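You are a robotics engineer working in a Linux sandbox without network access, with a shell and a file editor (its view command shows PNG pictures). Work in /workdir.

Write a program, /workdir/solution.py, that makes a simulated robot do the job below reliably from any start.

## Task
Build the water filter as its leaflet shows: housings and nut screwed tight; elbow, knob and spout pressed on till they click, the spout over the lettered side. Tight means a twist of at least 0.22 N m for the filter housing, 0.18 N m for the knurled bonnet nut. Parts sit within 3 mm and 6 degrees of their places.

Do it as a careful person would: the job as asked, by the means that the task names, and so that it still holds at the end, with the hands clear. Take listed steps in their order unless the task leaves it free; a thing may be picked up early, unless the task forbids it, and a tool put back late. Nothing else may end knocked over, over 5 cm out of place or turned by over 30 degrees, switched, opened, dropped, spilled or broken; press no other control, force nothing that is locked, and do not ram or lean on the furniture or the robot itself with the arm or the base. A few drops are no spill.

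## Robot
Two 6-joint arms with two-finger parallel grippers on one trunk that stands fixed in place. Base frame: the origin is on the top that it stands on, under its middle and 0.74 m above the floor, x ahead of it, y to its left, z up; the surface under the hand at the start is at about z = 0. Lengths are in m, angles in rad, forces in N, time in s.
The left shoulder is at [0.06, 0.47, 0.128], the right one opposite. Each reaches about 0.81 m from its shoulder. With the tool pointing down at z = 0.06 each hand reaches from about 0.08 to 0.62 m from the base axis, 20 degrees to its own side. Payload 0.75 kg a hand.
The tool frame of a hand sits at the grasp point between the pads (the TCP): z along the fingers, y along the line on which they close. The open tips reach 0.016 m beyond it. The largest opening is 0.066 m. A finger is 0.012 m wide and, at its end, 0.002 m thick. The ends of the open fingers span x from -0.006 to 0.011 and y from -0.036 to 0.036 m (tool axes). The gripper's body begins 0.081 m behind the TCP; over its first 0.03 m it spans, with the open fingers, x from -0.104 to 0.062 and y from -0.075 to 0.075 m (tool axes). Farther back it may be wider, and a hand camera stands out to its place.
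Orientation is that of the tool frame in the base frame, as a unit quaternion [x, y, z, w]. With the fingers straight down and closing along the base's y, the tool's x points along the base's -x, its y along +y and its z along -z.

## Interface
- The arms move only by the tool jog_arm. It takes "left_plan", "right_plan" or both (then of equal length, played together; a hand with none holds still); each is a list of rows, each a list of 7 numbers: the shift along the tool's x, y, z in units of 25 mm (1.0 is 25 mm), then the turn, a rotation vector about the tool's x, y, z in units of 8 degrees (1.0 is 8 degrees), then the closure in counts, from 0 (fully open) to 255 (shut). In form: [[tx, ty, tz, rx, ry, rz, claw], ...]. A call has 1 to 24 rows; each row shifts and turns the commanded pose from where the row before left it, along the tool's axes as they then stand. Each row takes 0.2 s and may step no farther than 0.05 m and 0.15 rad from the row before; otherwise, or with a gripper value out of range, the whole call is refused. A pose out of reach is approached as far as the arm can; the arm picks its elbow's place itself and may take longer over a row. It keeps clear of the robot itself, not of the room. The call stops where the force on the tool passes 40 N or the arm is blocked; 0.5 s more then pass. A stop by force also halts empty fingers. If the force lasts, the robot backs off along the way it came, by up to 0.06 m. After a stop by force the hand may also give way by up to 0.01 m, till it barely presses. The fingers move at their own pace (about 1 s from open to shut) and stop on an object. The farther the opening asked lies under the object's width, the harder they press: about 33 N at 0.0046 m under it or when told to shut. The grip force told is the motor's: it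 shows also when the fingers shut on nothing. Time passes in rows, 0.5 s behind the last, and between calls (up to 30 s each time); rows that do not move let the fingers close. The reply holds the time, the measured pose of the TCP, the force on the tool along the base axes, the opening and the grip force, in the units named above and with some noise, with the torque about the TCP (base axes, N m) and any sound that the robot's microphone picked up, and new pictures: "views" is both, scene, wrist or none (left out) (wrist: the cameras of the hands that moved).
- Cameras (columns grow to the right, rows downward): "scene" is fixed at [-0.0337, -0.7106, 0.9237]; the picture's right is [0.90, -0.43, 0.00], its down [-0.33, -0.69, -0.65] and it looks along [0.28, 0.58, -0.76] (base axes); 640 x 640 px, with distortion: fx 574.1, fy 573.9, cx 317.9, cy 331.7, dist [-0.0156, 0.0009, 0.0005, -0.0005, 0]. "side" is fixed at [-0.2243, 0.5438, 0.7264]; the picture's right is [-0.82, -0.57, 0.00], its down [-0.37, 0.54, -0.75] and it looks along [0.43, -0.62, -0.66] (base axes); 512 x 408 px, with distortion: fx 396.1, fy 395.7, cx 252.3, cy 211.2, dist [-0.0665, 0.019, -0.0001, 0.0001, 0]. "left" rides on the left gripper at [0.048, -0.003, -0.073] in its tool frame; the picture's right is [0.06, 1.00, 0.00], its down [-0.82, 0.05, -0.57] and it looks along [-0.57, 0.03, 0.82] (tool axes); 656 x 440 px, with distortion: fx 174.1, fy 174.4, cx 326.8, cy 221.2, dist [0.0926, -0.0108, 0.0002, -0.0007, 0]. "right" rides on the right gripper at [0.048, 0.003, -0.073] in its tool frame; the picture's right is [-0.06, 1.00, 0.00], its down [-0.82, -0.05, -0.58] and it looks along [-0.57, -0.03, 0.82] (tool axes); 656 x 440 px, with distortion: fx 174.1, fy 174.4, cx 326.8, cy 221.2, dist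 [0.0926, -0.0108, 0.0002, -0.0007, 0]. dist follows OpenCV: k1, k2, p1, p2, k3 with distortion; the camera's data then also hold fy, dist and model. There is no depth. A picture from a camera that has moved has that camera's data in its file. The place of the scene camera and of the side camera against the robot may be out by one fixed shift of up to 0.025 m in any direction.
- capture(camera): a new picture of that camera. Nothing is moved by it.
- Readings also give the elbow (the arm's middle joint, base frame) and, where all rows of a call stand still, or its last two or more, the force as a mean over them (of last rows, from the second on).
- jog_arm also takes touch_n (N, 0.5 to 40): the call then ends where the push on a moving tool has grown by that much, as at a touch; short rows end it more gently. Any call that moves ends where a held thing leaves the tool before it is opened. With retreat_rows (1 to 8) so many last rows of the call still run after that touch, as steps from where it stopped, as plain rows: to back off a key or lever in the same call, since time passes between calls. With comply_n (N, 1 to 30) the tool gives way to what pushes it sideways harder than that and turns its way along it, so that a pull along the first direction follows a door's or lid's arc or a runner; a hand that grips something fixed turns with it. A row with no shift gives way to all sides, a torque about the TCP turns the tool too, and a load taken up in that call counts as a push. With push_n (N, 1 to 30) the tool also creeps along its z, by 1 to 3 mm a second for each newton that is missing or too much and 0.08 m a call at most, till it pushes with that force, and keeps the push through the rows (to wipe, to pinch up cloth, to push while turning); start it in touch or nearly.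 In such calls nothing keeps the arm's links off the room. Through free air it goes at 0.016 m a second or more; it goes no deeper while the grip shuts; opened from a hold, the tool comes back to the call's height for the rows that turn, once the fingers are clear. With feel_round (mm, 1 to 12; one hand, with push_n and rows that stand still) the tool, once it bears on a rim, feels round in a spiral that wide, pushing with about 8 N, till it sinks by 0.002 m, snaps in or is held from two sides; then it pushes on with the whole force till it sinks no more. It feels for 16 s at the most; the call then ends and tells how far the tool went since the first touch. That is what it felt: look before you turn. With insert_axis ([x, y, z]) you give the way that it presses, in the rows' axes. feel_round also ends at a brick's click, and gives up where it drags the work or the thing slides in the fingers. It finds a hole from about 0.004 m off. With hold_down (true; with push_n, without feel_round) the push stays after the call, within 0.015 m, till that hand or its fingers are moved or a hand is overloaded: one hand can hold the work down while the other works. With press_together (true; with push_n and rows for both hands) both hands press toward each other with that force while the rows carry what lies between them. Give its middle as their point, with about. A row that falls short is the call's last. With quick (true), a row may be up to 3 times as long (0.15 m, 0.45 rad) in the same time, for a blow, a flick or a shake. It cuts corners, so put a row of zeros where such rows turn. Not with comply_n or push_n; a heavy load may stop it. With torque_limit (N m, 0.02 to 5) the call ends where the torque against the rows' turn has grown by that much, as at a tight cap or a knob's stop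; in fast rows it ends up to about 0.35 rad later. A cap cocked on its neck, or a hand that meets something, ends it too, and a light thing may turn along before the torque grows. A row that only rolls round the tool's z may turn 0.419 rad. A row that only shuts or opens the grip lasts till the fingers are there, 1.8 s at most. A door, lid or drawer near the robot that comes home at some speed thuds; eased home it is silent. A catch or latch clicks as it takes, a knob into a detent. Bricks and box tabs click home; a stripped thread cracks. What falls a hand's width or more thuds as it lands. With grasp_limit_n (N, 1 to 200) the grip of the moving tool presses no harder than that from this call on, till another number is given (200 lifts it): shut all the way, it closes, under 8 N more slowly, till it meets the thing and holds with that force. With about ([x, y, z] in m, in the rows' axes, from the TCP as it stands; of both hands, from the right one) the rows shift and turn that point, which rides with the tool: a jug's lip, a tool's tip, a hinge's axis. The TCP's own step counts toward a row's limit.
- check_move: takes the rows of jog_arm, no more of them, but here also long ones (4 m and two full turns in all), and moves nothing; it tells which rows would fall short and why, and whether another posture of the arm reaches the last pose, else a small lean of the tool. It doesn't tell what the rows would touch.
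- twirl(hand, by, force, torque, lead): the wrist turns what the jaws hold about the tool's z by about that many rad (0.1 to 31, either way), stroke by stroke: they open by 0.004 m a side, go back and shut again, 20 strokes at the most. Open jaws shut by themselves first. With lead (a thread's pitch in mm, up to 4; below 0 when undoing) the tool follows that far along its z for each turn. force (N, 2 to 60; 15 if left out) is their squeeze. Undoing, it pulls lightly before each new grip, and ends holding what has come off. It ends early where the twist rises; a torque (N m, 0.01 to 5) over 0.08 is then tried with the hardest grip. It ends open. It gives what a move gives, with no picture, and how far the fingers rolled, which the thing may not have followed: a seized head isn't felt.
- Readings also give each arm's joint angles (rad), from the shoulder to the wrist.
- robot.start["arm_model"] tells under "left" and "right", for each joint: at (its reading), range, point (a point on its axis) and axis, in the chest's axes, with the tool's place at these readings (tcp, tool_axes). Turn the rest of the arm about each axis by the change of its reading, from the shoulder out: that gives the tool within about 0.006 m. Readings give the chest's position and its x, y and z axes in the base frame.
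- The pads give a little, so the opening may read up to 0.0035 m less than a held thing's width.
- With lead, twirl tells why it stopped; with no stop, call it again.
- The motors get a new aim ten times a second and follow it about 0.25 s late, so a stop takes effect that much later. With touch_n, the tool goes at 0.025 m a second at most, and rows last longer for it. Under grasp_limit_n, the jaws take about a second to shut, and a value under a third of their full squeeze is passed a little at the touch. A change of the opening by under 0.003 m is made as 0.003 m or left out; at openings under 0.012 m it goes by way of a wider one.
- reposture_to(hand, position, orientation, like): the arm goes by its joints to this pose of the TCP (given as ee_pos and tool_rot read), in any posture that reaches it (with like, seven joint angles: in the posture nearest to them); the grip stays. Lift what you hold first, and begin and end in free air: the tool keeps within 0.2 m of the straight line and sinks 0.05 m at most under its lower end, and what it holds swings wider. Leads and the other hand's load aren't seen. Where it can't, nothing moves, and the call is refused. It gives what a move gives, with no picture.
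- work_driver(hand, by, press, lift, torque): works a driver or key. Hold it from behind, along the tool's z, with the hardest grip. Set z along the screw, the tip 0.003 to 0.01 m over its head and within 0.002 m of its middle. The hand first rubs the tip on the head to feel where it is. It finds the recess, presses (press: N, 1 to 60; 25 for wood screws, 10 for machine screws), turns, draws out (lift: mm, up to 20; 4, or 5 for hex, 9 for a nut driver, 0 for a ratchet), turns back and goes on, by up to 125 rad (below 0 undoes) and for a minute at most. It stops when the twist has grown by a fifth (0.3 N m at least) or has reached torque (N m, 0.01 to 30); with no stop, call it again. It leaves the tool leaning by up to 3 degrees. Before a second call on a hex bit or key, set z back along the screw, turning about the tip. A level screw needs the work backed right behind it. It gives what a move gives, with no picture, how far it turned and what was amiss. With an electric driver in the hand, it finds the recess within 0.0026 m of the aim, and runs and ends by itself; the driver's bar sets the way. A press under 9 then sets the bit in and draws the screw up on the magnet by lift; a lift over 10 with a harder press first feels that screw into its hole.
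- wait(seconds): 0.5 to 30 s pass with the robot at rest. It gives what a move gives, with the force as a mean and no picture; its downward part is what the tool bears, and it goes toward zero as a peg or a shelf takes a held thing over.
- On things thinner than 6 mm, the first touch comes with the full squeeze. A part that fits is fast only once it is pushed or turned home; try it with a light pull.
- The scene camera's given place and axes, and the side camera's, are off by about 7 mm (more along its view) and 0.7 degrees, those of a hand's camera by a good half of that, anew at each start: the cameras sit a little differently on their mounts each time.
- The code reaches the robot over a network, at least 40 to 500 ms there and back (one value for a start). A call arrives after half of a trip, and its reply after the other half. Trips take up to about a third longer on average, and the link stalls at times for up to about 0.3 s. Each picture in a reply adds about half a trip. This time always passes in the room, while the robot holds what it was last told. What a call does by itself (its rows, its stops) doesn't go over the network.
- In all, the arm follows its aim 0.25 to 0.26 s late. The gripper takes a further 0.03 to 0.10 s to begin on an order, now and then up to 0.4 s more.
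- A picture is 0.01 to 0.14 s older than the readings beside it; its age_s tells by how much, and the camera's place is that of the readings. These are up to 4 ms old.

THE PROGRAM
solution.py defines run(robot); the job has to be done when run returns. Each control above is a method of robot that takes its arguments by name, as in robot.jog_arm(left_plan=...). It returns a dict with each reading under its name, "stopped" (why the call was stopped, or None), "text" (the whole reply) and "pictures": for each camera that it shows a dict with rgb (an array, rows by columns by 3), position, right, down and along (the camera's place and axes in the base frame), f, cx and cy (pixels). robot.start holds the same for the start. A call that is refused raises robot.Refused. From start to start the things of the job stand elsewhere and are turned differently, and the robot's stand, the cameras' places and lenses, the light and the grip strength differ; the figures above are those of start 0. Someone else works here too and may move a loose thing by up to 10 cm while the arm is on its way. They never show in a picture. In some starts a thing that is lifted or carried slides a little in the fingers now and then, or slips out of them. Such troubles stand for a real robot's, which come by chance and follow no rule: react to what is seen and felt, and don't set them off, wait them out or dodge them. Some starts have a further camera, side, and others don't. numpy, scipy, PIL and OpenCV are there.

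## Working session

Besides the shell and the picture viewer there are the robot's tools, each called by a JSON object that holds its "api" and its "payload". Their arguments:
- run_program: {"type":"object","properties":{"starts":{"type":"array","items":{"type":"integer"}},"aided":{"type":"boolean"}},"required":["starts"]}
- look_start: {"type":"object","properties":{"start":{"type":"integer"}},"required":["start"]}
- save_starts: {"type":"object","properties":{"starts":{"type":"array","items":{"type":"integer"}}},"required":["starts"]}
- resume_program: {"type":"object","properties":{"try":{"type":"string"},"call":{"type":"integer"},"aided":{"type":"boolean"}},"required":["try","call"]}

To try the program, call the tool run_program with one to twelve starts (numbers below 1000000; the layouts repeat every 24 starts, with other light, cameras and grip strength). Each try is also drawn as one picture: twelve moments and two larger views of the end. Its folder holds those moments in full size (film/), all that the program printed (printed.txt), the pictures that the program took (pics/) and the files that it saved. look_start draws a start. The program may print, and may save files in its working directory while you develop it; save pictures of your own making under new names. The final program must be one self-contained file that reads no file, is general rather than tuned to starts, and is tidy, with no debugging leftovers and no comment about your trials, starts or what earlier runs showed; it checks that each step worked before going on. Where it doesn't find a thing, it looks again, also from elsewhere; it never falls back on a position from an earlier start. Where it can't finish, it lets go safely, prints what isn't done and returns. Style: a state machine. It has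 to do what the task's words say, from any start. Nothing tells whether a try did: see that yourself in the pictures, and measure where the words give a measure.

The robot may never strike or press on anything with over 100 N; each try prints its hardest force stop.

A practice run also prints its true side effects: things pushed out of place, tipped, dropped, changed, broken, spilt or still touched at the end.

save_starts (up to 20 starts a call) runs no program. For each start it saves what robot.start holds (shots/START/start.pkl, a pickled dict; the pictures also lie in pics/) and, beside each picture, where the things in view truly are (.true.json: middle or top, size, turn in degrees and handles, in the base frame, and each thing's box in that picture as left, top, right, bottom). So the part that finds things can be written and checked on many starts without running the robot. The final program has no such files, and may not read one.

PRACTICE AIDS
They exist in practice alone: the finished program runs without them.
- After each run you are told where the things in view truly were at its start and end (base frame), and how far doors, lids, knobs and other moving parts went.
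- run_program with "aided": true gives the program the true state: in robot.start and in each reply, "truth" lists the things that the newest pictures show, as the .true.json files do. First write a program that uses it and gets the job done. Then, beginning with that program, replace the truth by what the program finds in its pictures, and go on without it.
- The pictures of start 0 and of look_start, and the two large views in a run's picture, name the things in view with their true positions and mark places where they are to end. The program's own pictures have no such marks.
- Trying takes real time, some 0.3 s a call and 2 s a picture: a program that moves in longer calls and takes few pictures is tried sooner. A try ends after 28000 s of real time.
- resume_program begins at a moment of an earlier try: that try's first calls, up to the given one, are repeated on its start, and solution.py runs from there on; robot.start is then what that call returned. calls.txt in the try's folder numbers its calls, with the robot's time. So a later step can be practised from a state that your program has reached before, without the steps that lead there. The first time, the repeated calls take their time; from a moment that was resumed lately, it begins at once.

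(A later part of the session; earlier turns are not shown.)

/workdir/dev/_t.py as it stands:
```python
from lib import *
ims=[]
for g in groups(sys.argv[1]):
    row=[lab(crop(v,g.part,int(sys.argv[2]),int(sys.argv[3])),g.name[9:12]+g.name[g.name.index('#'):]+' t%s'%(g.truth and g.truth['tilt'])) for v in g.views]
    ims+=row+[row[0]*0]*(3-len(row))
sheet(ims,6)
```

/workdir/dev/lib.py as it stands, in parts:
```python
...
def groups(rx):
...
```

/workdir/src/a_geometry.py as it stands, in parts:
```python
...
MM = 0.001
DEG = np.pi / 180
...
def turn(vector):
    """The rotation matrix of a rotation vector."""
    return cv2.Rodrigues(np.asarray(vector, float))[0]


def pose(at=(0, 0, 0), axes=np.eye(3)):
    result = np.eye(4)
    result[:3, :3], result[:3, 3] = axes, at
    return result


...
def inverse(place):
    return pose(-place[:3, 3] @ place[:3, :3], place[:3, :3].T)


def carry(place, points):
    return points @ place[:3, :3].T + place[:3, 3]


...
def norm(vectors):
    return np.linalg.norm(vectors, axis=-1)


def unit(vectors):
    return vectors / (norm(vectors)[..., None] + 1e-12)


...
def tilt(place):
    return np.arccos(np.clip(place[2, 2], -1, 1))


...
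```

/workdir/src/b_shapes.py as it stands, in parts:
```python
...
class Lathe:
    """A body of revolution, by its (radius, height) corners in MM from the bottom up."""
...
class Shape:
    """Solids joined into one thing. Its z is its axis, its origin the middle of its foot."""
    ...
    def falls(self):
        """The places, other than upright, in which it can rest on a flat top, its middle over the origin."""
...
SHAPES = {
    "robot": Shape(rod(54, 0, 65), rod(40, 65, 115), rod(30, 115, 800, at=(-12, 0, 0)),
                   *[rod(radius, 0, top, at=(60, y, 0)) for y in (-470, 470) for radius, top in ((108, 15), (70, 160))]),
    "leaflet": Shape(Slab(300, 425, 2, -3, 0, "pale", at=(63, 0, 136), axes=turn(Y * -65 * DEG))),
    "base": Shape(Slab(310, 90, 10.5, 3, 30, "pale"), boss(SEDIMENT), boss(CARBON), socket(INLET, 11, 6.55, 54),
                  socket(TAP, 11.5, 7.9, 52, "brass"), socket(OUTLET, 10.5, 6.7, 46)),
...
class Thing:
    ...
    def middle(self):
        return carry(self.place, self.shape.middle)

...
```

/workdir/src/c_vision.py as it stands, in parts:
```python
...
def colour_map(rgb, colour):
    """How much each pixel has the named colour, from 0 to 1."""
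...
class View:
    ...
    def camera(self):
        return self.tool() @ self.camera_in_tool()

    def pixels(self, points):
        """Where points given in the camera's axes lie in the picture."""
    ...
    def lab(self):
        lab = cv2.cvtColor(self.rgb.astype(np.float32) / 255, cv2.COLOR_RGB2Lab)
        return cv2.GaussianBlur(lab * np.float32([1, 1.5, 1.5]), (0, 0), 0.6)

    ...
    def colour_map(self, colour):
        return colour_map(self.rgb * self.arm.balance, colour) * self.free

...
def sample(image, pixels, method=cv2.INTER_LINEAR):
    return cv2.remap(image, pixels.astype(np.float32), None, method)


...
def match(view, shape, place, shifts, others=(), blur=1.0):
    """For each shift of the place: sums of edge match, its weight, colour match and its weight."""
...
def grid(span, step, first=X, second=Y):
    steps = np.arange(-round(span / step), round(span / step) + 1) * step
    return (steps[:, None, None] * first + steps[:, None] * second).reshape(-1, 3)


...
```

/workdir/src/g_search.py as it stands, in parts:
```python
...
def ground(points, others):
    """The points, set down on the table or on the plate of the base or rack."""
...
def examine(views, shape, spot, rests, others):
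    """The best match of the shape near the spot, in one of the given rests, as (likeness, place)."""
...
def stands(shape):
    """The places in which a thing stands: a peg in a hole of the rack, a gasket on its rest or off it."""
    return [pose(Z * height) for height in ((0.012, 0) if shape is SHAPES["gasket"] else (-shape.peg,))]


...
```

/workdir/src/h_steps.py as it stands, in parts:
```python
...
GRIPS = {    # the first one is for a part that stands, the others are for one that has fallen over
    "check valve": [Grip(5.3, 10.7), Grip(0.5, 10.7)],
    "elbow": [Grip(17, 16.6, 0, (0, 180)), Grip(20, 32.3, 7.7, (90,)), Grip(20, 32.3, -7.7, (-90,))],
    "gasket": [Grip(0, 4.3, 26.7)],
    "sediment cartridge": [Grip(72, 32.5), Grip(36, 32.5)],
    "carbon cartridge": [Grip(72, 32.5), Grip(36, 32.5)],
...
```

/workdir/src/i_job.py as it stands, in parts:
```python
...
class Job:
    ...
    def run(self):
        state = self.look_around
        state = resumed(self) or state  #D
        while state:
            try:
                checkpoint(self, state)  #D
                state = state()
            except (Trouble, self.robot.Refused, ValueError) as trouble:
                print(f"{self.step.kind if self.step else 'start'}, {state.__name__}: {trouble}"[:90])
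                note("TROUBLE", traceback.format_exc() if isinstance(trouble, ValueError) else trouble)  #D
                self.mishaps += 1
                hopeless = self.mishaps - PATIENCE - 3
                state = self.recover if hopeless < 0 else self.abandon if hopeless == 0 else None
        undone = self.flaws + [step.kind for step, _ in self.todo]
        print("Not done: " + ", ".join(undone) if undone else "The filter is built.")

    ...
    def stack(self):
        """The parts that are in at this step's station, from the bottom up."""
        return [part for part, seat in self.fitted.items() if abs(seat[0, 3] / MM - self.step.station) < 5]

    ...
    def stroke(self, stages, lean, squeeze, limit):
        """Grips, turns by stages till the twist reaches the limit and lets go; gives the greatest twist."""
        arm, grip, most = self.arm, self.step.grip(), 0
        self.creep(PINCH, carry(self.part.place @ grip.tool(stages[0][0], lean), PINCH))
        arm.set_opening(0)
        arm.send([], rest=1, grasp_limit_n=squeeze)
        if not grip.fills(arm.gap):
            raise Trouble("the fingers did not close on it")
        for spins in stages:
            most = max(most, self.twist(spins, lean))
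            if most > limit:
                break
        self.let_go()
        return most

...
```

View /workdir/view/a.png

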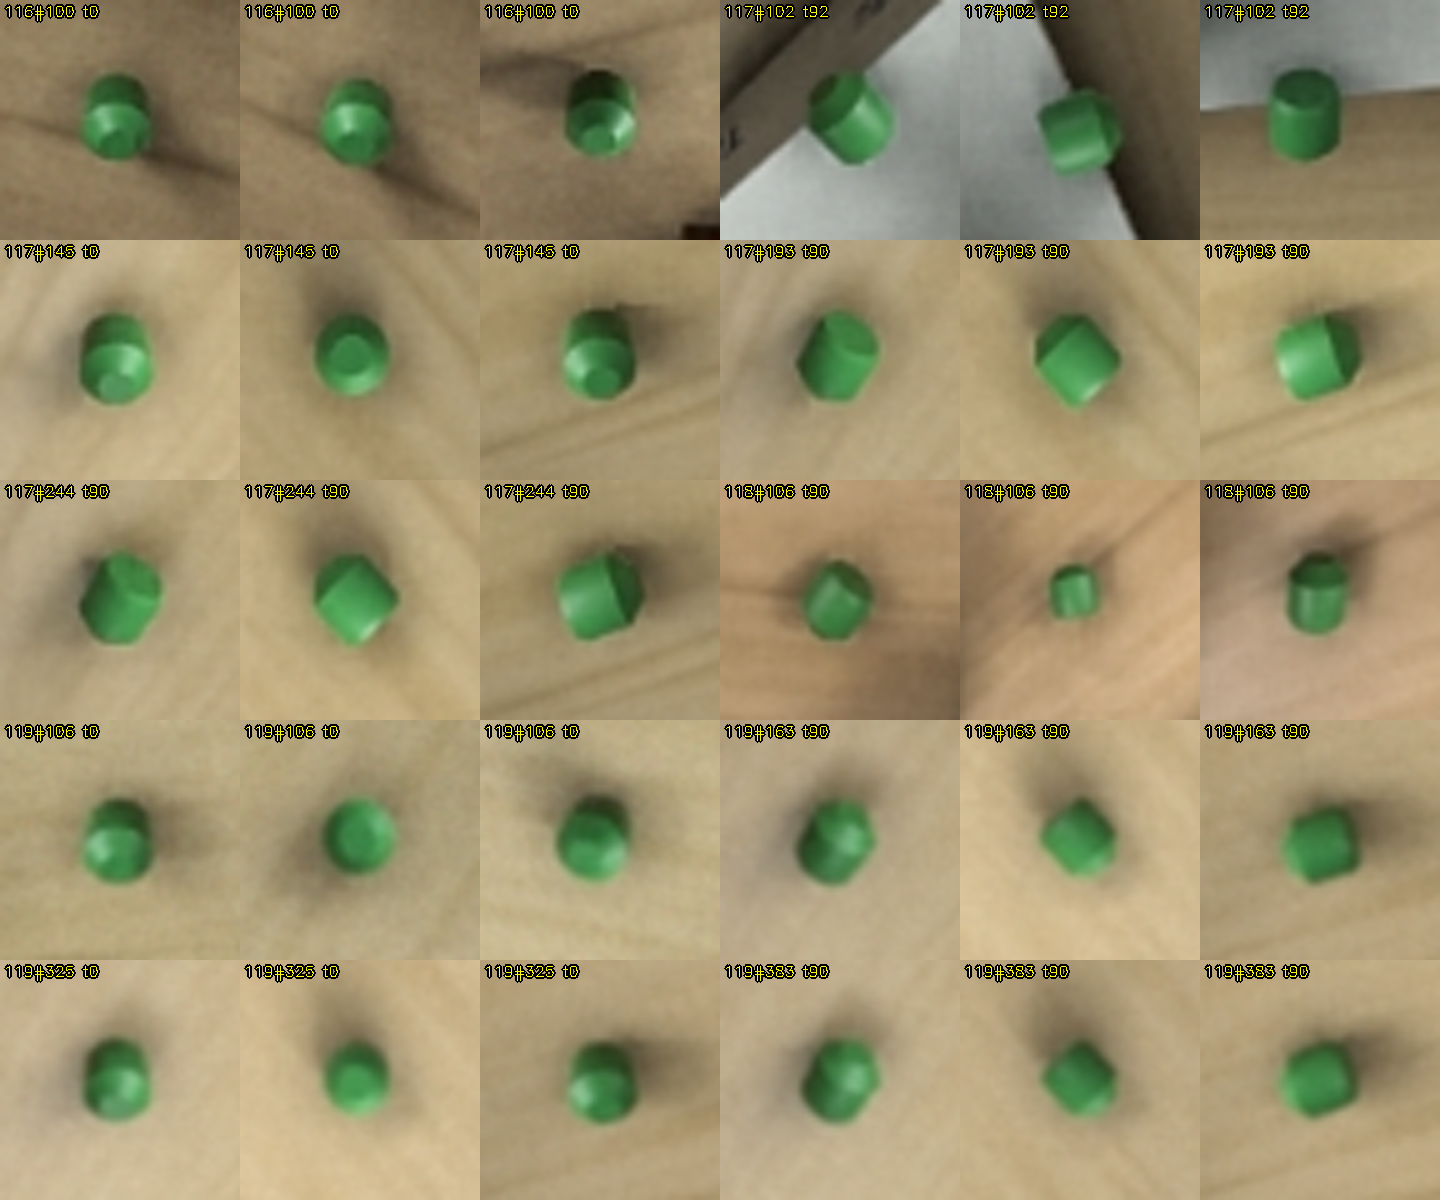

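```bash
cd /workdir && for s in 120 122 123 121; do echo "--- $s"; grep -E "DROP|STUDY|TRUTH|TROUBLE" runs/050_start$s/notes.txt | grep -v "for practice" | sed 's/array//g; s/np.float64//g; s/  */ /g' | cut -c1-110 | paste -sd' ' | sed 's/\] STUDY/]\nSTUDY/g; s/\[[0-9]*\] TRUTH [a-z ]*/ T/g'; done
```

```text
--- 120
[73] DROP [ 135. -162. 61.] [98]
STUDY valve core 0.53 (([ 140., -162., 52.]), 0)  T[(([ 138., -164., 53.]), 0, -133.0)] [113] DROP [ 128. -127. 55.] [138]
STUDY valve core 0.4 (([ 94., -88., 9.]), 88)  T[(([ 91., -89., 8.]), 90, -158.0)] [211]
STUDY valve core 0.4 (([289., -26., 9.]), 89)  T[(([286., -27., 8.]), 90, -137.0)] [260]
STUDY valve core 0.52 (([ 297., -118., 23.]), 0)  T[(([ 295., -119., 23.]), 0, -59.0)] [275] DROP [307. -82. 57.] [330]
STUDY valve core 0.34 (([343., -51., 9.]), 90)  T[(([341., -52., 8.]), 90, -48.0)] [383]
STUDY valve core 0.52 (([359., -83., 23.]), 0)  T[(([356., -84., 23.]), 0, -165.0)] [452] DROP [ 269. -189. 49.] [477]
STUDY bonnet nut 0.63 (([ 251., -217., 7.]), 0)  T[(([ 249., -217., 7.]), 0, -84.0)] [494] DROP [ 226. -143. 65.] [519]
STUDY bonnet nut 0.57 (([ 270., -139., 7.]), 0)  T[] [533] DROP [ 272. -159. 44.] [558]
STUDY bonnet nut 0.56 (([ 278., -156., 7.]), 0)  T[(([ 276., -157., 7.]), 180, -43.0)] [610] TROUBLE it does not go in [672] TROUBLE it does not go in [789] TROUBLE it does not get tight [849]
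STUDY bonnet nut 0.31 (([ 175., -121., 59.]), 2)  T[(([ 173., -122., 59.]), 180, 115.0)]
--- 122
[72] DROP [ 60. -231. 49.] [118]
STUDY valve core 0.38 (([ 54., -196., 8.]), 90)  T[(([ 51., -195., 8.]), 90, 20.0)] [181]
STUDY valve core 0.41 (([304., -22., 23.]), 0)  T[(([302., -21., 23.]), 0, -16.0)] [252] DROP [ 276. -129. 52.] [277]
STUDY bonnet nut 0.51 (([ 278., -128., 7.]), 0)  T[(([ 276., -128., 7.]), 0, -79.0)] [292] DROP [ 233. -145. 55.] [317]
STUDY bonnet nut 0.45 (([ 230., -144., 7.]), 0)  T[(([ 228., -144., 7.]), 0, -102.0)] [440] DROP [ 208. -283. 51.] [476]
STUDY knob 0.39 (([ 195., -385., 17.]), 89)  T[(([ 193., -384., 16.]), 90, -47.0)] [526]
STUDY knob 0.32 (([ 282., -184., 12.]), 0)  T[(([ 280., -182., 15.]), 90, -39.0)] [541] DROP [ 228. -220. 56.] [578]
STUDY knob 0.32 (([ 231., -226., 12.]), 0)  T[(([ 230., -224., 16.]), 90, -56.0)] [583] TROUBLE it is not where it was [618]
STUDY knob 0.29 (([ 232., -226., 12.]), 0)  T[(([ 230., -224., 16.]), 90, -56.0)] [633] DROP [ 248. -165. 37.] [659]
STUDY knob 0.55 (([ 220., -155., 12.]), 180)  T[(([ 218., -155., 12.]), 180, -59.0)] [704]
STUDY knob 0.41 (([ 296., -143., 17.]), 90)  T[(([ 294., -143., 16.]), 90, -180.0)] [746]
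STUDY knob 0.61 (([ 290., -139., 12.]), 0)  T[(([ 287., -139., 12.]), 0, 169.0)]
--- 123
[73] DROP [ 112. -265. 68.] [98]
STUDY collar 0.59 (([ 132., -243., 8.]), 0)  T[(([ 128., -242., 8.]), 0, -66.0)] [114] DROP [ 82. -257. 57.] [139]
STUDY collar 0.64 (([ 53., -256., 8.]), 0)  T[(([ 48., -254., 8.]), 0, -84.0)] [154] DROP [ 110. -223. 65.] [179]
STUDY collar 0.44 (([ 49., -275., 7.]), 0)  T[(([ 44., -274., 8.]), 180, 14.0)] [194] DROP [ 92. -233. 59.] [257] TROUBLE the arm does not get there [387]
STUDY collar -inf False  T[(([ 160., -239., 16.]), 99, -161.0)] [487]
STUDY collar -inf False  T[(([ 160., -239., 16.]), 99, -161.0)] [487] TROUBLE it is nowhere to be seen [569] TROUBLE the arm does not get there [696]
STUDY collar -inf False  T[(([ 160., -239., 16.]), 99, -161.0)] [775]
STUDY collar -inf False  T[(([ 160., -239., 16.]), 99, -161.0)] [775] TROUBLE it is nowhere to be seen [901]
STUDY collar -inf False  T[(([ 160., -239., 16.]), 99, -161.0)] [901] TROUBLE it is nowhere to be seen
--- 121
[72] DROP [ 146. -280. 59.] [97]
STUDY collar 0.6 (([ 125., -300., 8.]), 0)  T[(([ 131., -302., 8.]), 0, -107.0)] [111] TROUBLE stopped in row 1 (right hand): the held thing left the tool; the commanded pose is now the measu [137]
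STUDY collar 0.6 (([ 125., -300., 8.]), 0)  T[(([ 131., -302., 8.]), 0, -107.0)] [246]
STUDY spout 0.52 (([ 247., -480., 72.]), 26)  T[(([ 254., -479., 72.]), 26, -101.0)] [256]
STUDY spout 0.5 (([ 247., -480., 71.]), 26)  T[(([ 254., -479., 72.]), 26, -101.0)] [267] TROUBLE it is not between the fingers [313]
STUDY spout 0.48 (([ 227., -453., 22.]), 95)  T[(([ 233., -451., 23.]), 96, -172.0)] [323]
STUDY spout 0.38 (([ 226., -451., 23.]), 96)  T[(([ 233., -451., 23.]), 96, -172.0)] [349] DROP [ 158. -343. 66.] [405]
STUDY spout 0.4 (([ 181., -265., 24.]), 97)  T[(([ 186., -265., 25.]), 97, 39.0)] [415]
STUDY spout 0.36 (([ 181., -265., 23.]), 98)  T[(([ 186., -265., 25.]), 97, 39.0)] [433] DROP [ 187. -228. 69.] [490]
STUDY spout 0.39 (([ 182., -154., 40.]), 94)  T[(([ 185., -155., 41.]), 96, -54.0)] [500]
STUDY spout 0.42 (([ 182., -155., 40.]), 94)  T[(([ 185., -155., 41.]), 96, -54.0)]
```

```bash
cd /workdir/dev && export OMP_NUM_THREADS=1 OPENBLAS_NUM_THREADS=1 && python _t.py '050.*(120.*#(477|558|849)|122.*#(277|526|578|659)|123.*#(98|179)|122.*#746)' 3 80
```

```text
(no output)
```

View /workdir/view/a.png

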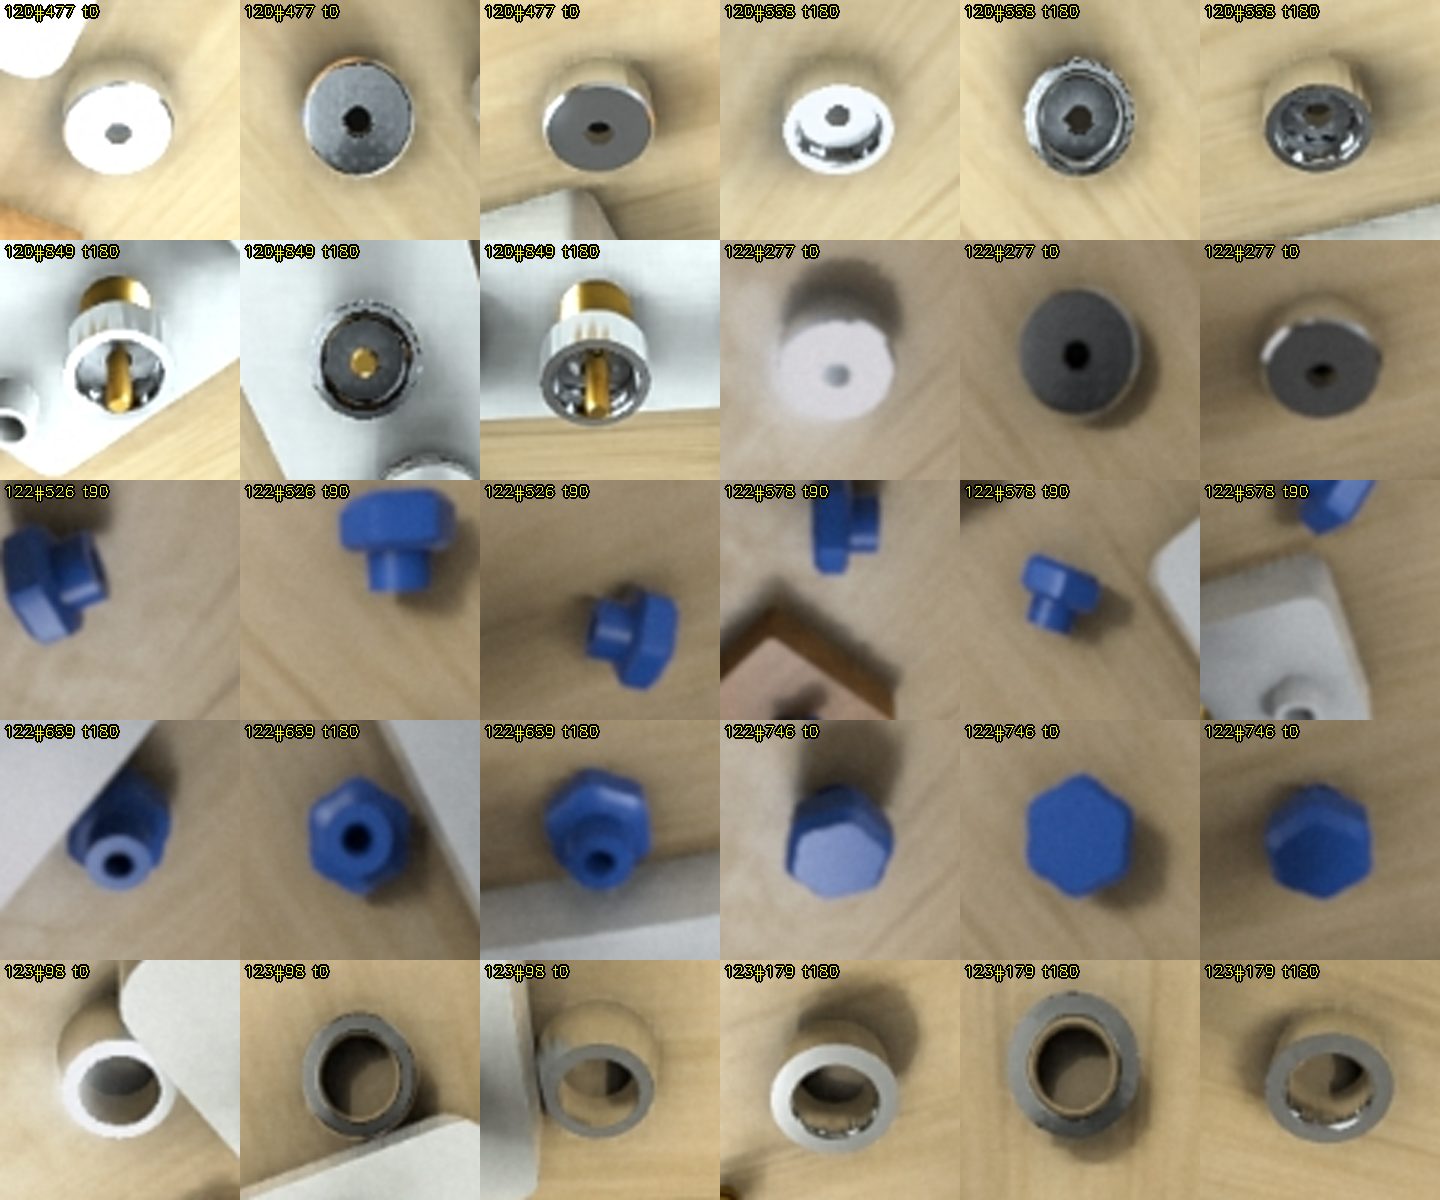

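```bash
cd /workdir/dev && export OMP_NUM_THREADS=1 OPENBLAS_NUM_THREADS=1 && cat > _x.py <<'E'
from lib import *
sh=SHAPES['check valve'];print([round(tilt(p)/DEG) for p in sh.falls()])
for k in SHAPES:
    if k in GRIPS: print(k,[(round(tilt(p)/DEG),round(carry(p,SHAPES[k].middle)[2]/MM,1)) for p in SHAPES[k].falls()])
def own(v,sh,p):
    c=v.camera();d=unit(carry(p,sh.middle)-c[:3,3]);a=unit(np.cross(d,c[:3,1]));S=grid(2*MM,.4*MM,a,np.cross(d,a))
    m=match(v,sh,p,S,(),0.5);return m[:2,m[0].argmax()]
for g in groups('050_start11[6-9].*valve'):
    s,p=examine(g.views,sh,ground(g.part.middle()[None],g.others)[0],stands(sh),[]);mid=carry(p,sh.middle)
    out=[]
    for t in (0,90,180):
        R=[(sum(own(v,sh,pose(mid,turn(Z*y*DEG)@turn(Y*t*DEG))@pose(-sh.middle)) for v in g.views),y) for y in (range(0,360,15) if t==90 else [0])]
        (S,L),y=max(R,key=lambda r:r[0][0]/(r[0][1]+60));out.append('%3d: %.2f %4.1f %.3f y%3d'%(t,S/(L+5),S,S/(L+60),y))
        if t==90: (S,L),y=max([r for r in R if np.cos((r[1]-y)*DEG)<-.7],key=lambda r:r[0][0]/(r[0][1]+60));out.append('%.3f'%(S/(L+60)))
    print(g.name[9:12],g.name[-4:],g.truth['tilt'],' | '.join(out))
E
python _x.py
```

```text
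[90, 121, 180]
check valve [(90, np.float64(5.4)), (121, np.float64(5.9)), (180, np.float64(6.0))]
elbow [(80, np.float64(8.0)), (168, np.float64(17.3)), (75, np.float64(8.0)), (50, np.float64(9.9)), (50, np.float64(9.9)), (163, np.float64(17.4)), (90, np.float64(7.9)), (90, np.float64(16.0)), (90, np.float64(16.0))]
gasket [(90, np.float64(28.9)), (180, np.float64(2.5))]
sediment cartridge [(90, np.float64(16.9)), (180, np.float64(42.5))]
carbon cartridge [(90, np.float64(16.9)), (180, np.float64(42.5))]
stopper [(122, np.float64(10.8)), (52, np.float64(11.1)), (90, np.float64(12.5)), (180, np.float64(11.0))]
housing [(89, np.float64(28.2)), (180, np.float64(65.0))]
valve core [(101, np.float64(7.2)), (180, np.float64(23.0))]
bonnet nut [(90, np.float64(16.4)), (180, np.float64(6.5))]
knob [(67, np.float64(12.7)), (124, np.float64(16.3)), (180, np.float64(11.5))]
collar [(100, np.float64(16.2)), (180, np.float64(8.0))]
spout [(60, np.float64(20.0)), (98, np.float64(30.0)), (94, np.float64(10.5)), (94, np.float64(10.5))]
116 #100 0   0: 0.62 56.7 0.386 y  0 |  90: 0.51 39.0 0.296 y180 | 0.263 | 180: 0.73 58.2 0.430 y  0
116 #155 0   0: 0.62 54.1 0.380 y  0 |  90: 0.51 37.4 0.292 y180 | 0.264 | 180: 0.73 54.2 0.420 y  0
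116 #211 0   0: 0.63 54.8 0.385 y  0 |  90: 0.50 36.6 0.286 y180 | 0.261 | 180: 0.73 54.3 0.420 y  0
116 #267 0   0: 0.61 54.4 0.379 y  0 |  90: 0.50 36.4 0.284 y180 | 0.253 | 180: 0.73 54.0 0.418 y  0
116 #325 0   0: 0.63 55.6 0.387 y  0 |  90: 0.50 36.7 0.286 y180 | 0.264 | 180: 0.73 54.1 0.419 y  0
116 #381 0   0: 0.61 53.5 0.376 y  0 |  90: 0.50 36.5 0.284 y180 | 0.258 | 180: 0.72 53.6 0.415 y  0
116 #437 0   0: 0.62 55.0 0.383 y  0 |  90: 0.51 36.9 0.289 y180 | 0.258 | 180: 0.73 54.3 0.420 y  0
116 #492 0   0: 0.63 54.7 0.384 y  0 |  90: 0.51 37.2 0.291 y180 | 0.261 | 180: 0.73 54.4 0.421 y  0
117 #102 92   0: 0.57 52.7 0.358 y  0 |  90: 0.59 42.9 0.336 y180 | 0.290 | 180: 0.67 48.4 0.380 y  0
117 #145 0   0: 0.64 57.8 0.398 y  0 |  90: 0.48 34.3 0.270 y165 | 0.259 | 180: 0.76 55.5 0.433 y  0
117 #193 90   0: 0.56 50.8 0.348 y  0 |  90: 0.58 39.2 0.320 y270 | 0.259 | 180: 0.65 47.8 0.372 y  0
117 #244 90   0: 0.56 51.2 0.351 y  0 |  90: 0.58 39.2 0.319 y270 | 0.258 | 180: 0.65 47.5 0.370 y  0
117 #295 90   0: 0.56 50.7 0.348 y  0 |  90: 0.58 39.5 0.321 y270 | 0.262 | 180: 0.65 47.4 0.370 y  0
117 #342 90   0: 0.57 52.2 0.355 y  0 |  90: 0.58 39.3 0.321 y270 | 0.255 | 180: 0.65 47.9 0.373 y  0
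117 #388 90   0: 0.55 50.2 0.344 y  0 |  90: 0.58 39.2 0.319 y270 | 0.254 | 180: 0.64 46.6 0.363 y  0
117 #439 0   0: 0.63 57.8 0.395 y  0 |  90: 0.49 32.5 0.268 y225 | 0.221 | 180: 0.76 55.5 0.433 y  0
118 #106 90   0: 0.68 57.7 0.411 y  0 |  90: 0.55 35.0 0.295 y150 | 0.278 | 180: 0.73 48.0 0.396 y  0
118 #156 90   0: 0.68 58.2 0.415 y  0 |  90: 0.55 34.9 0.295 y150 | 0.283 | 180: 0.73 47.6 0.395 y  0
118 #202 90   0: 0.69 57.4 0.415 y  0 |  90: 0.55 33.8 0.291 y150 | 0.274 | 180: 0.73 46.9 0.394 y  0
118 #249 90   0: 0.68 56.6 0.410 y  0 |  90: 0.55 33.6 0.291 y150 | 0.274 | 180: 0.72 46.2 0.388 y  0
118 #293 90   0: 0.68 59.2 0.418 y  0 |  90: 0.56 35.1 0.299 y150 | 0.277 | 180: 0.73 48.7 0.401 y  0
118 #339 90   0: 0.69 60.2 0.423 y  0 |  90: 0.56 34.9 0.296 y150 | 0.272 | 180: 0.73 49.2 0.403 y  0
118 #387 90   0: 0.68 59.2 0.417 y  0 |  90: 0.57 35.9 0.305 y150 | 0.279 | 180: 0.73 48.8 0.400 y  0
118 #436 90   0: 0.68 59.1 0.418 y  0 |  90: 0.56 35.1 0.299 y150 | 0.275 | 180: 0.73 48.2 0.397 y  0
119 #106 0   0: 0.68 61.0 0.421 y  0 |  90: 0.50 35.8 0.282 y165 | 0.260 | 180: 0.75 53.8 0.425 y  0
119 #163 90   0: 0.55 48.7 0.340 y  0 |  90: 0.52 36.4 0.291 y 90 | 0.273 | 180: 0.64 47.9 0.369 y  0
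119 #215 90   0: 0.54 47.2 0.330 y  0 |  90: 0.51 35.6 0.285 y 90 | 0.272 | 180: 0.63 47.4 0.363 y  0
119 #267 90   0: 0.54 47.5 0.331 y  0 |  90: 0.51 35.5 0.284 y 90 | 0.266 | 180: 0.64 48.1 0.369 y  0
119 #325 0   0: 0.66 58.5 0.406 y  0 |  90: 0.48 34.6 0.273 y150 | 0.270 | 180: 0.75 56.3 0.431 y  0
119 #383 90   0: 0.55 48.3 0.338 y  0 |  90: 0.50 35.0 0.281 y 90 | 0.266 | 180: 0.64 47.8 0.369 y  0
119 #436 90   0: 0.53 48.6 0.332 y  0 |  90: 0.52 36.9 0.292 y  0 | 0.286 | 180: 0.64 49.4 0.373 y  0
119 #487 90   0: 0.54 49.6 0.338 y  0 |  90: 0.52 37.3 0.295 y  0 | 0.291 | 180: 0.65 50.4 0.380 y  0
```

```bash
cd /workdir/dev && export OMP_NUM_THREADS=1 OPENBLAS_NUM_THREADS=1 && cat > _x.py <<'E'
from lib import *
sh=SHAPES['check valve']
if len(sys.argv)>1: sh=Shape(Lathe(eval(sys.argv[1]),'green'))
def facets(shape):
    Q=[];N=[]
    a=np.linspace(0,2*np.pi,25);out=np.c_[np.cos(a),np.sin(a),0*a]
    for s in shape.solids:
        P=carry(s.place,s.corners[:,:1,None]*out+s.corners[:,1:,None]*Z)
        Q.append(np.stack([P[:-1,:-1],P[:-1,1:],P[1:,1:],P[1:,:-1]],2).reshape(-1,4,3))
    return np.vstack(Q)
def mis(v,shape,place,point,show=None):
    cam=inverse(v.camera());c=v.pixels(carry(cam,point));half=int(shape.radius/norm(carry(cam,point))*v.focus[0]*1.3)+5
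    px=np.round(c)+np.mgrid[-half:half,-half:half].T
    mask=sample(v.colour_map('green'),px);img=sample(v.lab(),px)
    Q=carry(cam@place,facets(shape));N=unit(np.cross(Q[:,2]-Q[:,0],Q[:,3]-Q[:,1])*1e6)
    can=np.zeros((8*half,8*half,4),np.float32);U=((v.pixels(Q)-px[0,0])*4+1.5).round().astype(np.int32)
    for k in np.argsort(-norm(Q.mean(1))):
        if Q[k,0]@N[k]<0: cv2.fillConvexPoly(can,U[k],(1,*N[k]))
    F=np.dstack([can[...,i]*can[...,j] for i in range(4) for j in range(i+1)])
    F=cv2.GaussianBlur(F.reshape(2*half,4,2*half,4,-1).mean((1,3)),(0,0),0.9)
    cen=lambda w:np.tensordot(w,px,2)/w.sum()
    d=cen(F[...,0])-cen(mask)
    F=np.dstack([sample(F[...,k],px-px[0,0]+d) for k in range(10)])
    gx,gy=np.gradient(F[...,0]);lap=cv2.Laplacian(F[...,0],-1)
    u=(px-c)/half
    A=np.dstack([F,gx,gy,lap,u,1+0*gx]).reshape(-1,16)
    def share(A,b):
        r=b-A@np.linalg.solve(A.T@A+1e-3*np.eye(A.shape[1]),A.T@b);return (r**2).sum()/((b-b.mean(0))**2).sum()
    inner=cv2.erode(mask,np.ones((3,3))).ravel()>.9
    I=img.reshape(-1,3)
    return np.array([share(A,I),share(A,I[:,1]),share(A[inner],I[inner,0]),share(A[mask.ravel()>.1],I[mask.ravel()>.1]),share(A[inner],I[inner])])
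tot=[]
for g in groups('050_start11[6-9].*valve|048_start11[689].*valve #1'):
    if not g.views or g.name[9:12] in('116','118') and g.name[-3]>'2': continue
    s,p=examine(g.views,sh,ground(g.part.middle()[None],g.others)[0],stands(sh),[])
    if s<.3: continue
    mid=carry(p,sh.middle)
    H=[(0,0),(180,0)]+[(90,y) for y in range(0,360,15)]
    R=np.array([np.mean([np.log(mis(v,sh,pose(mid,turn(Z*y*DEG)@turn(Y*t*DEG))@pose(-sh.middle),mid)) for v in g.views],0) for t,y in H])
    out=[]
    for r in R.T:
        k=r[2:].argmin();o=np.array([r[0],r[1],r[2+k],min(r[2+(k+j)%24] for j in range(9,16))]);out.append('%s y%3d'%(' '.join('%3d'%x for x in (o-o.min())*100),k*15))
    tot.append(R.min(0))
    if len(sys.argv)<2: print(g.name[9:12],g.name[-4:],'%3s'%(g.truth and g.truth['tilt']),' | '.join(out))
print(np.mean(tot,0))
E
time python _x.py
```

```text
116 #100   0   0  30   9  16 y270 |   0  16  27  54 y270 |   0 102  23  53 y105 |   0  63  48  48 y270 |   0  82  19  48 y105
116 #155   0   0  26  16  22 y270 |   0   7  41  76 y270 |   0 148  43  95 y105 |   0  78  59  68 y 75 |   0 100  11  55 y 90
116 #211   0   0  29  14  21 y270 |   0  23  46  84 y270 |   0 117  21  71 y105 |   0  70  48  52 y 75 |   0  86   6  41 y105
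116 #267   0   0  26  15  19 y270 |   0  19  44  75 y255 |   0 134  52  92 y105 |   0  73  59  60 y255 |   0  86  19  54 y 90
117 #102  92   7  19   0   2 y180 |  51  84   0  24 y180 |  23  38   0  21 y165 |  55  94   0  14 y180 |  34  54   0  17 y165
117 #145   0   0  39  17  19 y120 |   0  58  75  94 y255 |   0 144  88 108 y 90 |   0  87  64  87 y  0 |   0 110  53  71 y 60
117 #193  90  41  59   0  33 y270 | 155 153   0 134 y270 |  35  79   0  21 y255 |  90 107   0  54 y270 |   8  64   0  21 y270
117 #244  90  38  53   0  29 y270 | 166 157   0 142 y270 |  33  71   0  33 y270 | 111 119   0  78 y270 |  32  78   0  45 y270
117 #295  90  43  60   0  30 y270 | 172 163   0 138 y270 |  20  75   0  13 y270 |  98 112   0  62 y270 |  12  74   0  28 y270
117 #342  90  36  54   0  29 y270 | 149 145   0 125 y270 |  38  86   0  39 y255 | 100 117   0  72 y270 |  13  66   0  35 y255
117 #388  90  40  57   0  32 y270 | 162 157   0 134 y270 |  31  65   0  13 y270 | 108 124   0  65 y270 |  25  66   0  35 y270
117 #439   0   0  39  16  20 y120 |   0  46  71 103 y225 |   0 147  82 113 y 75 |   0  85  65  84 y  0 |   0 113  50  70 y 75
118 #106  90   8  27   0  10 y150 |  43  56   0  84 y150 |  55  52   0  18 y240 |  57  62   0  62 y150 |  31  56   0  35 y 60
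118 #156  90  12  33   0   9 y150 |  68  92   0  81 y150 |  67  68   0  27 y240 |  71  77   0  65 y150 |  31  57   0  17 y 60
118 #202  90   9  35   0  15 y255 |  58  82   0  79 y150 |  59  58   0  15 y240 |  68  76   0  74 y150 |  35  60   0  28 y 60
118 #249  90   9  33   0  18 y240 |  63  85   0  82 y150 |  36  48   0  24 y330 |  59  62   0  43 y150 |  28  63   0  38 y 60
118 #293  90  12  37   0  21 y240 |  86  99   0  89 y150 |  60  62   0  28 y240 |  70  76   0  65 y150 |  25  52   0  16 y 60
119 #106   0   0  22   8  10 y270 |   0  32  43  77 y240 |   1 118   0  44 y 90 |   0  66  44  55 y 75 |   0  81   1  26 y 90
119 #163  90  30  42   0   6 y 90 | 141 139   0  46 y 90 |  92 207   0  90 y 90 | 151 183   0 130 y 90 | 100 168   0 110 y 90
119 #215  90  35  53   0  13 y 90 | 159 175   0  66 y 90 | 104 237   0 134 y 90 | 167 225   0 157 y 90 | 113 211   0 142 y 90
119 #267  90  33  48   0  11 y 90 | 152 159   0  55 y 90 | 128 243   0 129 y 90 | 168 202   0 144 y 90 | 124 199   0 130 y 90
119 #325   0   0  29  14  18 y120 |   0  61  61 110 y225 |   0 155  60  84 y 90 |   0 109  80  84 y240 |   0 147  77  84 y105
119 #383  90  29  44   0   8 y 90 | 139 153   0  58 y 90 |  99 220   0 106 y 90 | 155 201   0 145 y 90 | 115 195   0 140 y 90
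119 #436  90  16  41   0  15 y  0 |  98 132   0  56 y  0 |  89 112   0  77 y  0 | 102 151   0  97 y  0 |  58 136   0  84 y  0
119 #487  90  16  37   0  18 y  0 |  79 105   0  54 y  0 | 122 131   0 120 y  0 |  96 139   0  98 y  0 |  69 131   0  98 y  0
[-2.664 -4.814 -3.503 -3.605 -3.275]
real	0m10.654s
user	0m10.455s
sys	0m0.324s
```

```bash
cd /workdir/runs && for d in 02[0-9]_* 03[0-7]_* 048_*; do n=$(wc -l < $d/calls.txt 2>/dev/null); [ "$n" -gt 300 ] && echo "$d($n): $(cut -c1-60 $d/printed.txt | sed 's/it is not where it was/MOVED/; s/stopped in row.*/STOP/; s/The filter is built./OK/; s/the fingers did not close on it/NOCLOSE/' | uniq -c | sed 's/^ *1 //; s/^ *//' | head -5 | paste -sd';' | cut -c1-230)"; done
```

```text
020_start5(968): 
021_start11(769): 
021_start12(629): 
021_start13(807): 
021_start16(762): 
021_start6(739): 
023_start25(723): stopper, approach: a spout has been moved;3 stopper, press: STOP;2 stopper, press: it does not go home;stopper, grasp: NOCLOSE;Not done: stopper, stopper, housing, housing, valve core, bo
023_start31(837): 2 carbon cartridge, insert: it does not go in;OK
023_start35(1162): valve core, bring: STOP;spout, align: NOCLOSE;spout, insert: STOP;spout, approach: it is not between the fingers;2 spout, approach: MOVED
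023_start36(1004): 7 valve core, choose_grip: no hand can take it where it is;Not done: valve core, bonnet nut, knob, collar, spout
023_start38(852): stopper, press: STOP;OK
023_start39(560): elbow, approach: a spout has been moved;5 elbow, search: row 1 steps farther than a row can; nothing m;Not done: elbow, gasket, gasket, sediment cartridge, carbon 
024_start36(658): 
025_start36(622): 
026_start36(682): 
027_start35(998): 2 spout, approach: STOP;spout, align: NOCLOSE
028_start35(890): OK
029_start34(869): OK
029_start46(353): Not done: elbow, gasket, gasket, sediment cartridge, carbon 
029_start47(926): OK
029_start49(893): spout, rock: it does not click;11 spout, recover: row 4 steps farther than a row can; nothing ;Not done: spout
029_start55(983): 2 check valve, approach: it is not between the fingers;OK
029_start63(1304): knob, insert: it has given way in the fingers;spout, approach: the hand does not get there;11 spout, recover: the arm does not get there;Not done: spout
031_start49(1054): spout, grasp: NOCLOSE;3 spout, insert: it does not go in
032_start49(846): 
033_start49(1336): 
034_start49(840): 
035_start49(946): OK
036_start100(968): spout, grasp: NOCLOSE;OK
036_start101(955): OK
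036_start102(1322): valve core, inspect: it is not seen in its seat;valve core, approach: STOP;7 valve core, search: it is nowhere to be seen;Not done: valve core, bonnet nut, knob, collar, spout
036_start104(902): OK
036_start105(1054): stopper, insert: it does not go in;bonnet nut, approach: MOVED;OK
036_start106(936): OK
037_start103(975): OK
037_start107(989): OK
037_start108(1831): spout, sight: it is not seen in its seat;spout, approach: MOVED;7 spout, search: it is nowhere to be seen;Not done: spout
037_start109(967): OK
037_start110(1072): valve core, bring: it is no longer held as it was taken;OK
037_start111(1369): OK
037_start112(922): OK
037_start113(1336): stopper, press: it does not go home;8 stopper, search: it is nowhere to be seen;Not done: stopper, housing, housing, valve core, bonnet nut,
037_start114(984): OK
037_start115(1056): housing, insert: it does not go in;OK
048_start116(1093): OK
048_start117(1000): stopper, insert: it does not go in;OK
048_start118(644): check valve, bring: STOP;8 check valve, search: it is nowhere to be seen;Not done: check valve, elbow, gasket, gasket, sediment cartr
048_start119(574): check valve, approach: MOVED;4 check valve, search: the arm does not get there;check valve, choose_grip: the arm does not get there;check valve, grasp: NOCLOSE;check valve, choose_grip: the arm does not get there
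048_start120(934): OK
048_start121(1418): stopper, approach: a spout has been moved;spout, scrutinise: MOVED;spout, grasp: STOP;2 spout, bring: the base is not where it was;8 spout, set_down: the arm does not get there
048_start122(921): OK
048_start123(937): OK
048_start124(947): OK
048_start125(962): OKbash: 021_start10/calls.txt: No such file or directory
bash: [: : integer expected
bash: 021_start14/calls.txt: No such file or directory
bash: [: : integer expected
bash: 021_start17/calls.txt: No such file or directory
bash: [: : integer expected
bash: 021_start18/calls.txt: No such file or directory
bash: [: : integer expected
bash: 021_start7/calls.txt: No such file or directory
bash: [: : integer expected
bash: 021_start8/calls.txt: No such file or directory
bash: [: : integer expected
bash: 021_start9/calls.txt: No such file or directory
bash: [: : integer expected
```

```bash
cd /workdir && for s in 124 125; do echo "--- $s"; grep -E "DROP|STUDY|TRUTH|TROUBLE|PLAN|\] gap" runs/050_start$s/notes.txt | grep -v "for practice" | sed 's/array//g; s/np.float64//g; s/  */ /g' | cut -c1-130 | paste -sd' ' | sed 's/\] STUDY/]\nSTUDY/g; s/\[[0-9]*\] TRUTH [a-z ]*/ T/g' | head -16; done; cat runs/050_start124/printed.txt; cat dev/nt.sh
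```

```text
--- 124
[62] PLAN sediment cartridge left -0.8 leeway 16.0 tips 72 lean 0 yaws -60 0 rest False [70] gap 0.0329 [70] pinch [ 1.8 -1. 13.2] gap 0.0329 [75] DROP [227. 146. 69.] [101]
STUDY sediment cartridge 0.58 (([220., 146., 43.]), 180)  T[(([220., 145., 43.]), 0, -55.0)] [103] PLAN sediment cartridge left 18.8 leeway 16.0 tips 36 lean 112 yaws 0 -90 rest (([120., 183., 15.]), 60) [111] gap 0.0329 [111] pinch [-0.1 0.4 11.8] gap 0.0329 [116] hold [ 0.2 0.2 0.3 -0.1 -0.1 0.2] [0.69 0.7 ] gap 0.0329 [144]
STUDY sediment cartridge 0.57 (([125., 220., 17.]), 90)  T[(([124., 218., 17.]), 90, 178.0)] [146] PLAN sediment cartridge left 0.8 leeway 16.0 tips 36 lean -52 yaws -92 45 rest (([120., 220., 0.]), 0) [153] gap 0.0329 [153] pinch [ 2.4 -0.4 12.6] gap 0.0329 [159] hold [-0.2 -0.1 -0.3 0. -0.2 -0.3] [0.63 0.63] gap 0.0329 [188]
STUDY sediment cartridge 0.53 (([120., 220., 43.]), 180)  T[(([119., 218., 43.]), 0, -19.0)] [190] PLAN sediment cartridge left 16.9 leeway 16.0 tips 36 lean 112 yaws 30 -90 rest (([120., 183., 15.]), 60) [197] gap 0.0324 [197] pinch [ 1.7 -0.8 11.9] gap 0.0324 [202] hold [ 0.6 0.1 -0.1 -0.1 0.6 -0.2] [0.66 0.7 ] gap 0.0324 [234]
STUDY sediment cartridge 0.56 (([120., 219., 17.]), 90)  T[(([120., 217., 17.]), 90, 179.0)] [236] PLAN sediment cartridge left 0.9 leeway 16.0 tips 36 lean -52 yaws -91 45 rest (([120., 220., 0.]), 0) [244] gap 0.0321 [244] pinch [ 1. -0. 11.6] gap 0.0321 [250] hold [ 0.2 -0.1 -0.1 0.1 -0.4 -0.3] [0.61 0.61] gap 0.0321 [278]
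STUDY sediment cartridge 0.55 (([120., 223., 43.]), 0)  T[(([120., 221., 43.]), 0, 0.0)] [280] PLAN sediment cartridge left -0.5 leeway 16.0 tips 72 lean 0 yaws -60 0 rest False [288] gap 0.0332 [288] pinch [ 0.9 0.1 11.6] gap 0.0332 [293] DROP [185. 151. 63.] [318]
STUDY sediment cartridge 0.56 (([192., 158., 43.]), 0)  T[(([192., 156., 43.]), 0, 20.0)] [320] PLAN sediment cartridge left -0.8 leeway 16.0 tips 72 lean 0 yaws -75 0 rest False [328] gap 0.0329 [328] pinch [ 1.3 0.5 11.9] gap 0.0329 [331] hold [-0.3 0. -0.2 0. -0.6 0. ] [0.7 0.71] gap 0.0329 [333] hold [-0.3 -0.2 -0.4 -0. -0.8 0.1] [0.69 0.68] gap 0.0329 [338] hold [-0.3 -0.2 -0.4 -0.4 -0.5 0.1] [0.65 0.64] gap 0.0329 [357] PLAN stopper right 2.3 leeway 16.0 tips 13.5 lean -10 yaws -75 60 rest False [366] gap 0.0127 [366] pinch [ 2. 0.5 12.5] gap 0.0127 [372] DROP [ 319. -330. 64.] [443]
STUDY stopper 0.36 (([ 405., -245., 11.]), 122)  T[(([ 264., -316., 24.]), 0, -88.0), (([ 406., -247., 11.]), 125, 100.0)] [445] PLAN stopper right 12.6 leeway 16.0 tips 13.5 lean 112 yaws 82 -90 rest (([ 360., -211., 13.]), 90) [463] gap 0.0192 [463] TROUBLE the fingers did not close on it [522]
STUDY stopper 0.38 (([ 403., -238., 11.]), 122)  T[(([ 264., -316., 24.]), 0, -88.0), (([ 404., -239., 11.]), 124, 89.0)] [524] PLAN stopper right 8.3 leeway 16.0 tips 13.5 lean 120 yaws 74 -90 rest (([ 360., -211., 13.]), 90) [533] gap 0.0235 [533] TROUBLE the fingers did not close on it [609]
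STUDY stopper 0.39 (([ 402., -237., 11.]), 122)  T[(([ 264., -316., 24.]), 0, -88.0), (([ 403., -238., 11.]), 124, 90.0)] [611] PLAN stopper right 7.2 leeway 16.0 tips 13.5 lean 120 yaws 73 -90 rest (([ 360., -211., 13.]), 90) [619] gap 0.0235 [619] TROUBLE the fingers did not close on it [687]
STUDY stopper 0.37 (([ 402., -237., 11.]), 122)  T[(([ 264., -316., 24.]), 0, -88.0), (([ 403., -238., 11.]), 124, 89.0)] [689] PLAN stopper right 9.0 leeway 16.0 tips 4 lean -105 yaws -113 90 rest (([ 360., -211., 13.]), 90) [698] gap 0.0246 [698] pinch [-0. 0.1 12.2] gap 0.0246 [703] hold [-0.6 -0.2 1.2 -0.1 -0.8 -0.4] [0.31 0.28] gap 0.0246 [780]
STUDY stopper 0.34 (([ 356., -194., 11.]), 122)  T[(([ 264., -316., 24.]), 0, -88.0), (([ 357., -195., 11.]), 124, -31.0)] [782] PLAN stopper right 11.5 leeway 16.0 tips 4 lean 68 yaws -106 -30 rest False [793] gap 0.0246 [793] pinch [ 1.2 -0.4 12.3] gap 0.0246 [798] DROP [ 296. -192. 51.]
--- 125
[68]
STUDY elbow 0.48 (([ 256., -283., 28.]), 0)  T[(([ 258., -283., 29.]), 0, -87.0)] [70] PLAN elbow right 3.1 leeway 16.0 tips 17 lean -20 yaws 94 102 rest False [78] gap 0.0165 [78] pinch [ 2.1 0.2 13. ] gap 0.0165 [84] DROP [ 264. -159. 41.] [132]
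STUDY elbow 0.29 (([304., -23., 9.]), 92)  T[(([306., -23., 8.]), 90, 175.0)] [143]
STUDY elbow 0.31 (([304., -23., 9.]), 91)  T[(([306., -23., 8.]), 90, 175.0)] [145] PLAN elbow right 3.6 leeway 16.0 tips 20 lean 75 yaws 86 0 rest (([398., -92., 9.]), 90) [153] gap 0.032 [153] pinch [ 1.9 0.7 12.6] gap 0.032 [157] hold [-0.4 0.1 1.2 -0.5 -0.2 0.1] [0.55 0.54] gap 0.032 [220]
STUDY elbow 0.32 (([379., -98., 8.]), 80)  T[(([382., -98., 8.]), 90, 90.0)] [230]
STUDY elbow 0.32 (([379., -98., 9.]), 91)  T[(([382., -98., 8.]), 90, 90.0)] [232] PLAN elbow right 3.9 leeway 16.0 tips 20 lean 82 yaws 1 0 rest (([398., -92., 9.]), 90) [241] gap 0.032 [241] pinch [ 3.2 0.9 12.9] gap 0.032 [244] hold [-0.4 0.1 0.4 0.5 -0.4 0.2] [0.58 0.56] gap 0.032 [306]
STUDY elbow 0.32 (([382., -98., 9.]), 91)  T[(([385., -98., 8.]), 90, 91.0)] [316]
STUDY elbow 0.32 (([382., -98., 9.]), 92)  T[(([385., -98., 8.]), 90, 91.0)] [318] PLAN elbow right 4.2 leeway 16.0 tips 20 lean 90 yaws 2 0 rest (([398., -92., 9.]), 90) [327] gap 0.032 [327] pinch [ 1.7 0.5 10.8] gap 0.032 [330] hold [-0.2 0. 1. 0.6 -0.6 0.2] [0.56 0.57] gap 0.032 [389]
STUDY elbow 0.33 (([382., -98., 7.]), 80)  T[(([385., -98., 8.]), 90, 91.0)] [399]
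STUDY elbow 0.32 (([382., -98., 9.]), 91)  T[(([385., -98., 8.]), 90, 91.0)] [401] PLAN elbow right 5.6 leeway 16.0 tips 20 lean -60 yaws 180 135 rest (([ 398., -107., 7.]), 82) [409] gap 0.032 [409] pinch [ 2.1 -0.4 11.5] gap 0.032 [412] hold [-0.6 0.3 1. 0.1 1.6 0.1] [0.55 0.54] gap 0.032 [473]
STUDY elbow 0.33 (([377., -98., 8.]), 90)  T[(([380., -98., 8.]), 90, 46.0)] [483]
STUDY elbow 0.32 (([378., -98., 9.]), 92)  T[(([380., -98., 8.]), 90, 46.0)] [487] PLAN elbow left 26.2 leeway 16.0 tips 20 lean 45 yaws -47 -168 rest False [496] gap 0.032 [496] pinch [ 2. 1.7 12.8] gap 0.032 [501] DROP [372. -53. 68.] [567]
STUDY elbow 0.37 (([283., 19., 8.]), 90)  T[(([285., 20., 8.]), 90, 56.0)] [580]
STUDY elbow 0.37 (([283., 19., 9.]), 90)  T[(([285., 20., 8.]), 90, 56.0)] [580] TROUBLE no hand can take it where it is [621]
STUDY elbow 0.38 (([283., 19., 9.]), 90)  T[(([285., 20., 8.]), 90, 56.0)] [634]
STUDY elbow 0.37 (([283., 19., 9.]), 90)  T[(([285., 20., 8.]), 90, 56.0)] [634] TROUBLE no hand can take it where it is [675]
sediment cartridge, bring: dropped for practice
sediment cartridge, bring: dropped for practice
stopper, bring: dropped for practice
stopper, grasp: the fingers did not close on it
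stopper, grasp: the fingers did not close on it
stopper, grasp: the fingers did not close on it
stopper, bring: dropped for practice
#!/bin/bash
# nt.sh RUN START FROM TO [regex] [width]
awk -F'[][]' -v a=$3 -v b=$4 '$2>=a && $2<=b' /workdir/runs/$(printf %03d $1)_start$2/notes.txt | grep -E "${5:-.}" | sed -E 's/\[ +/[/g; s/ +/ /g' | cut -c1-${6:-100}
```

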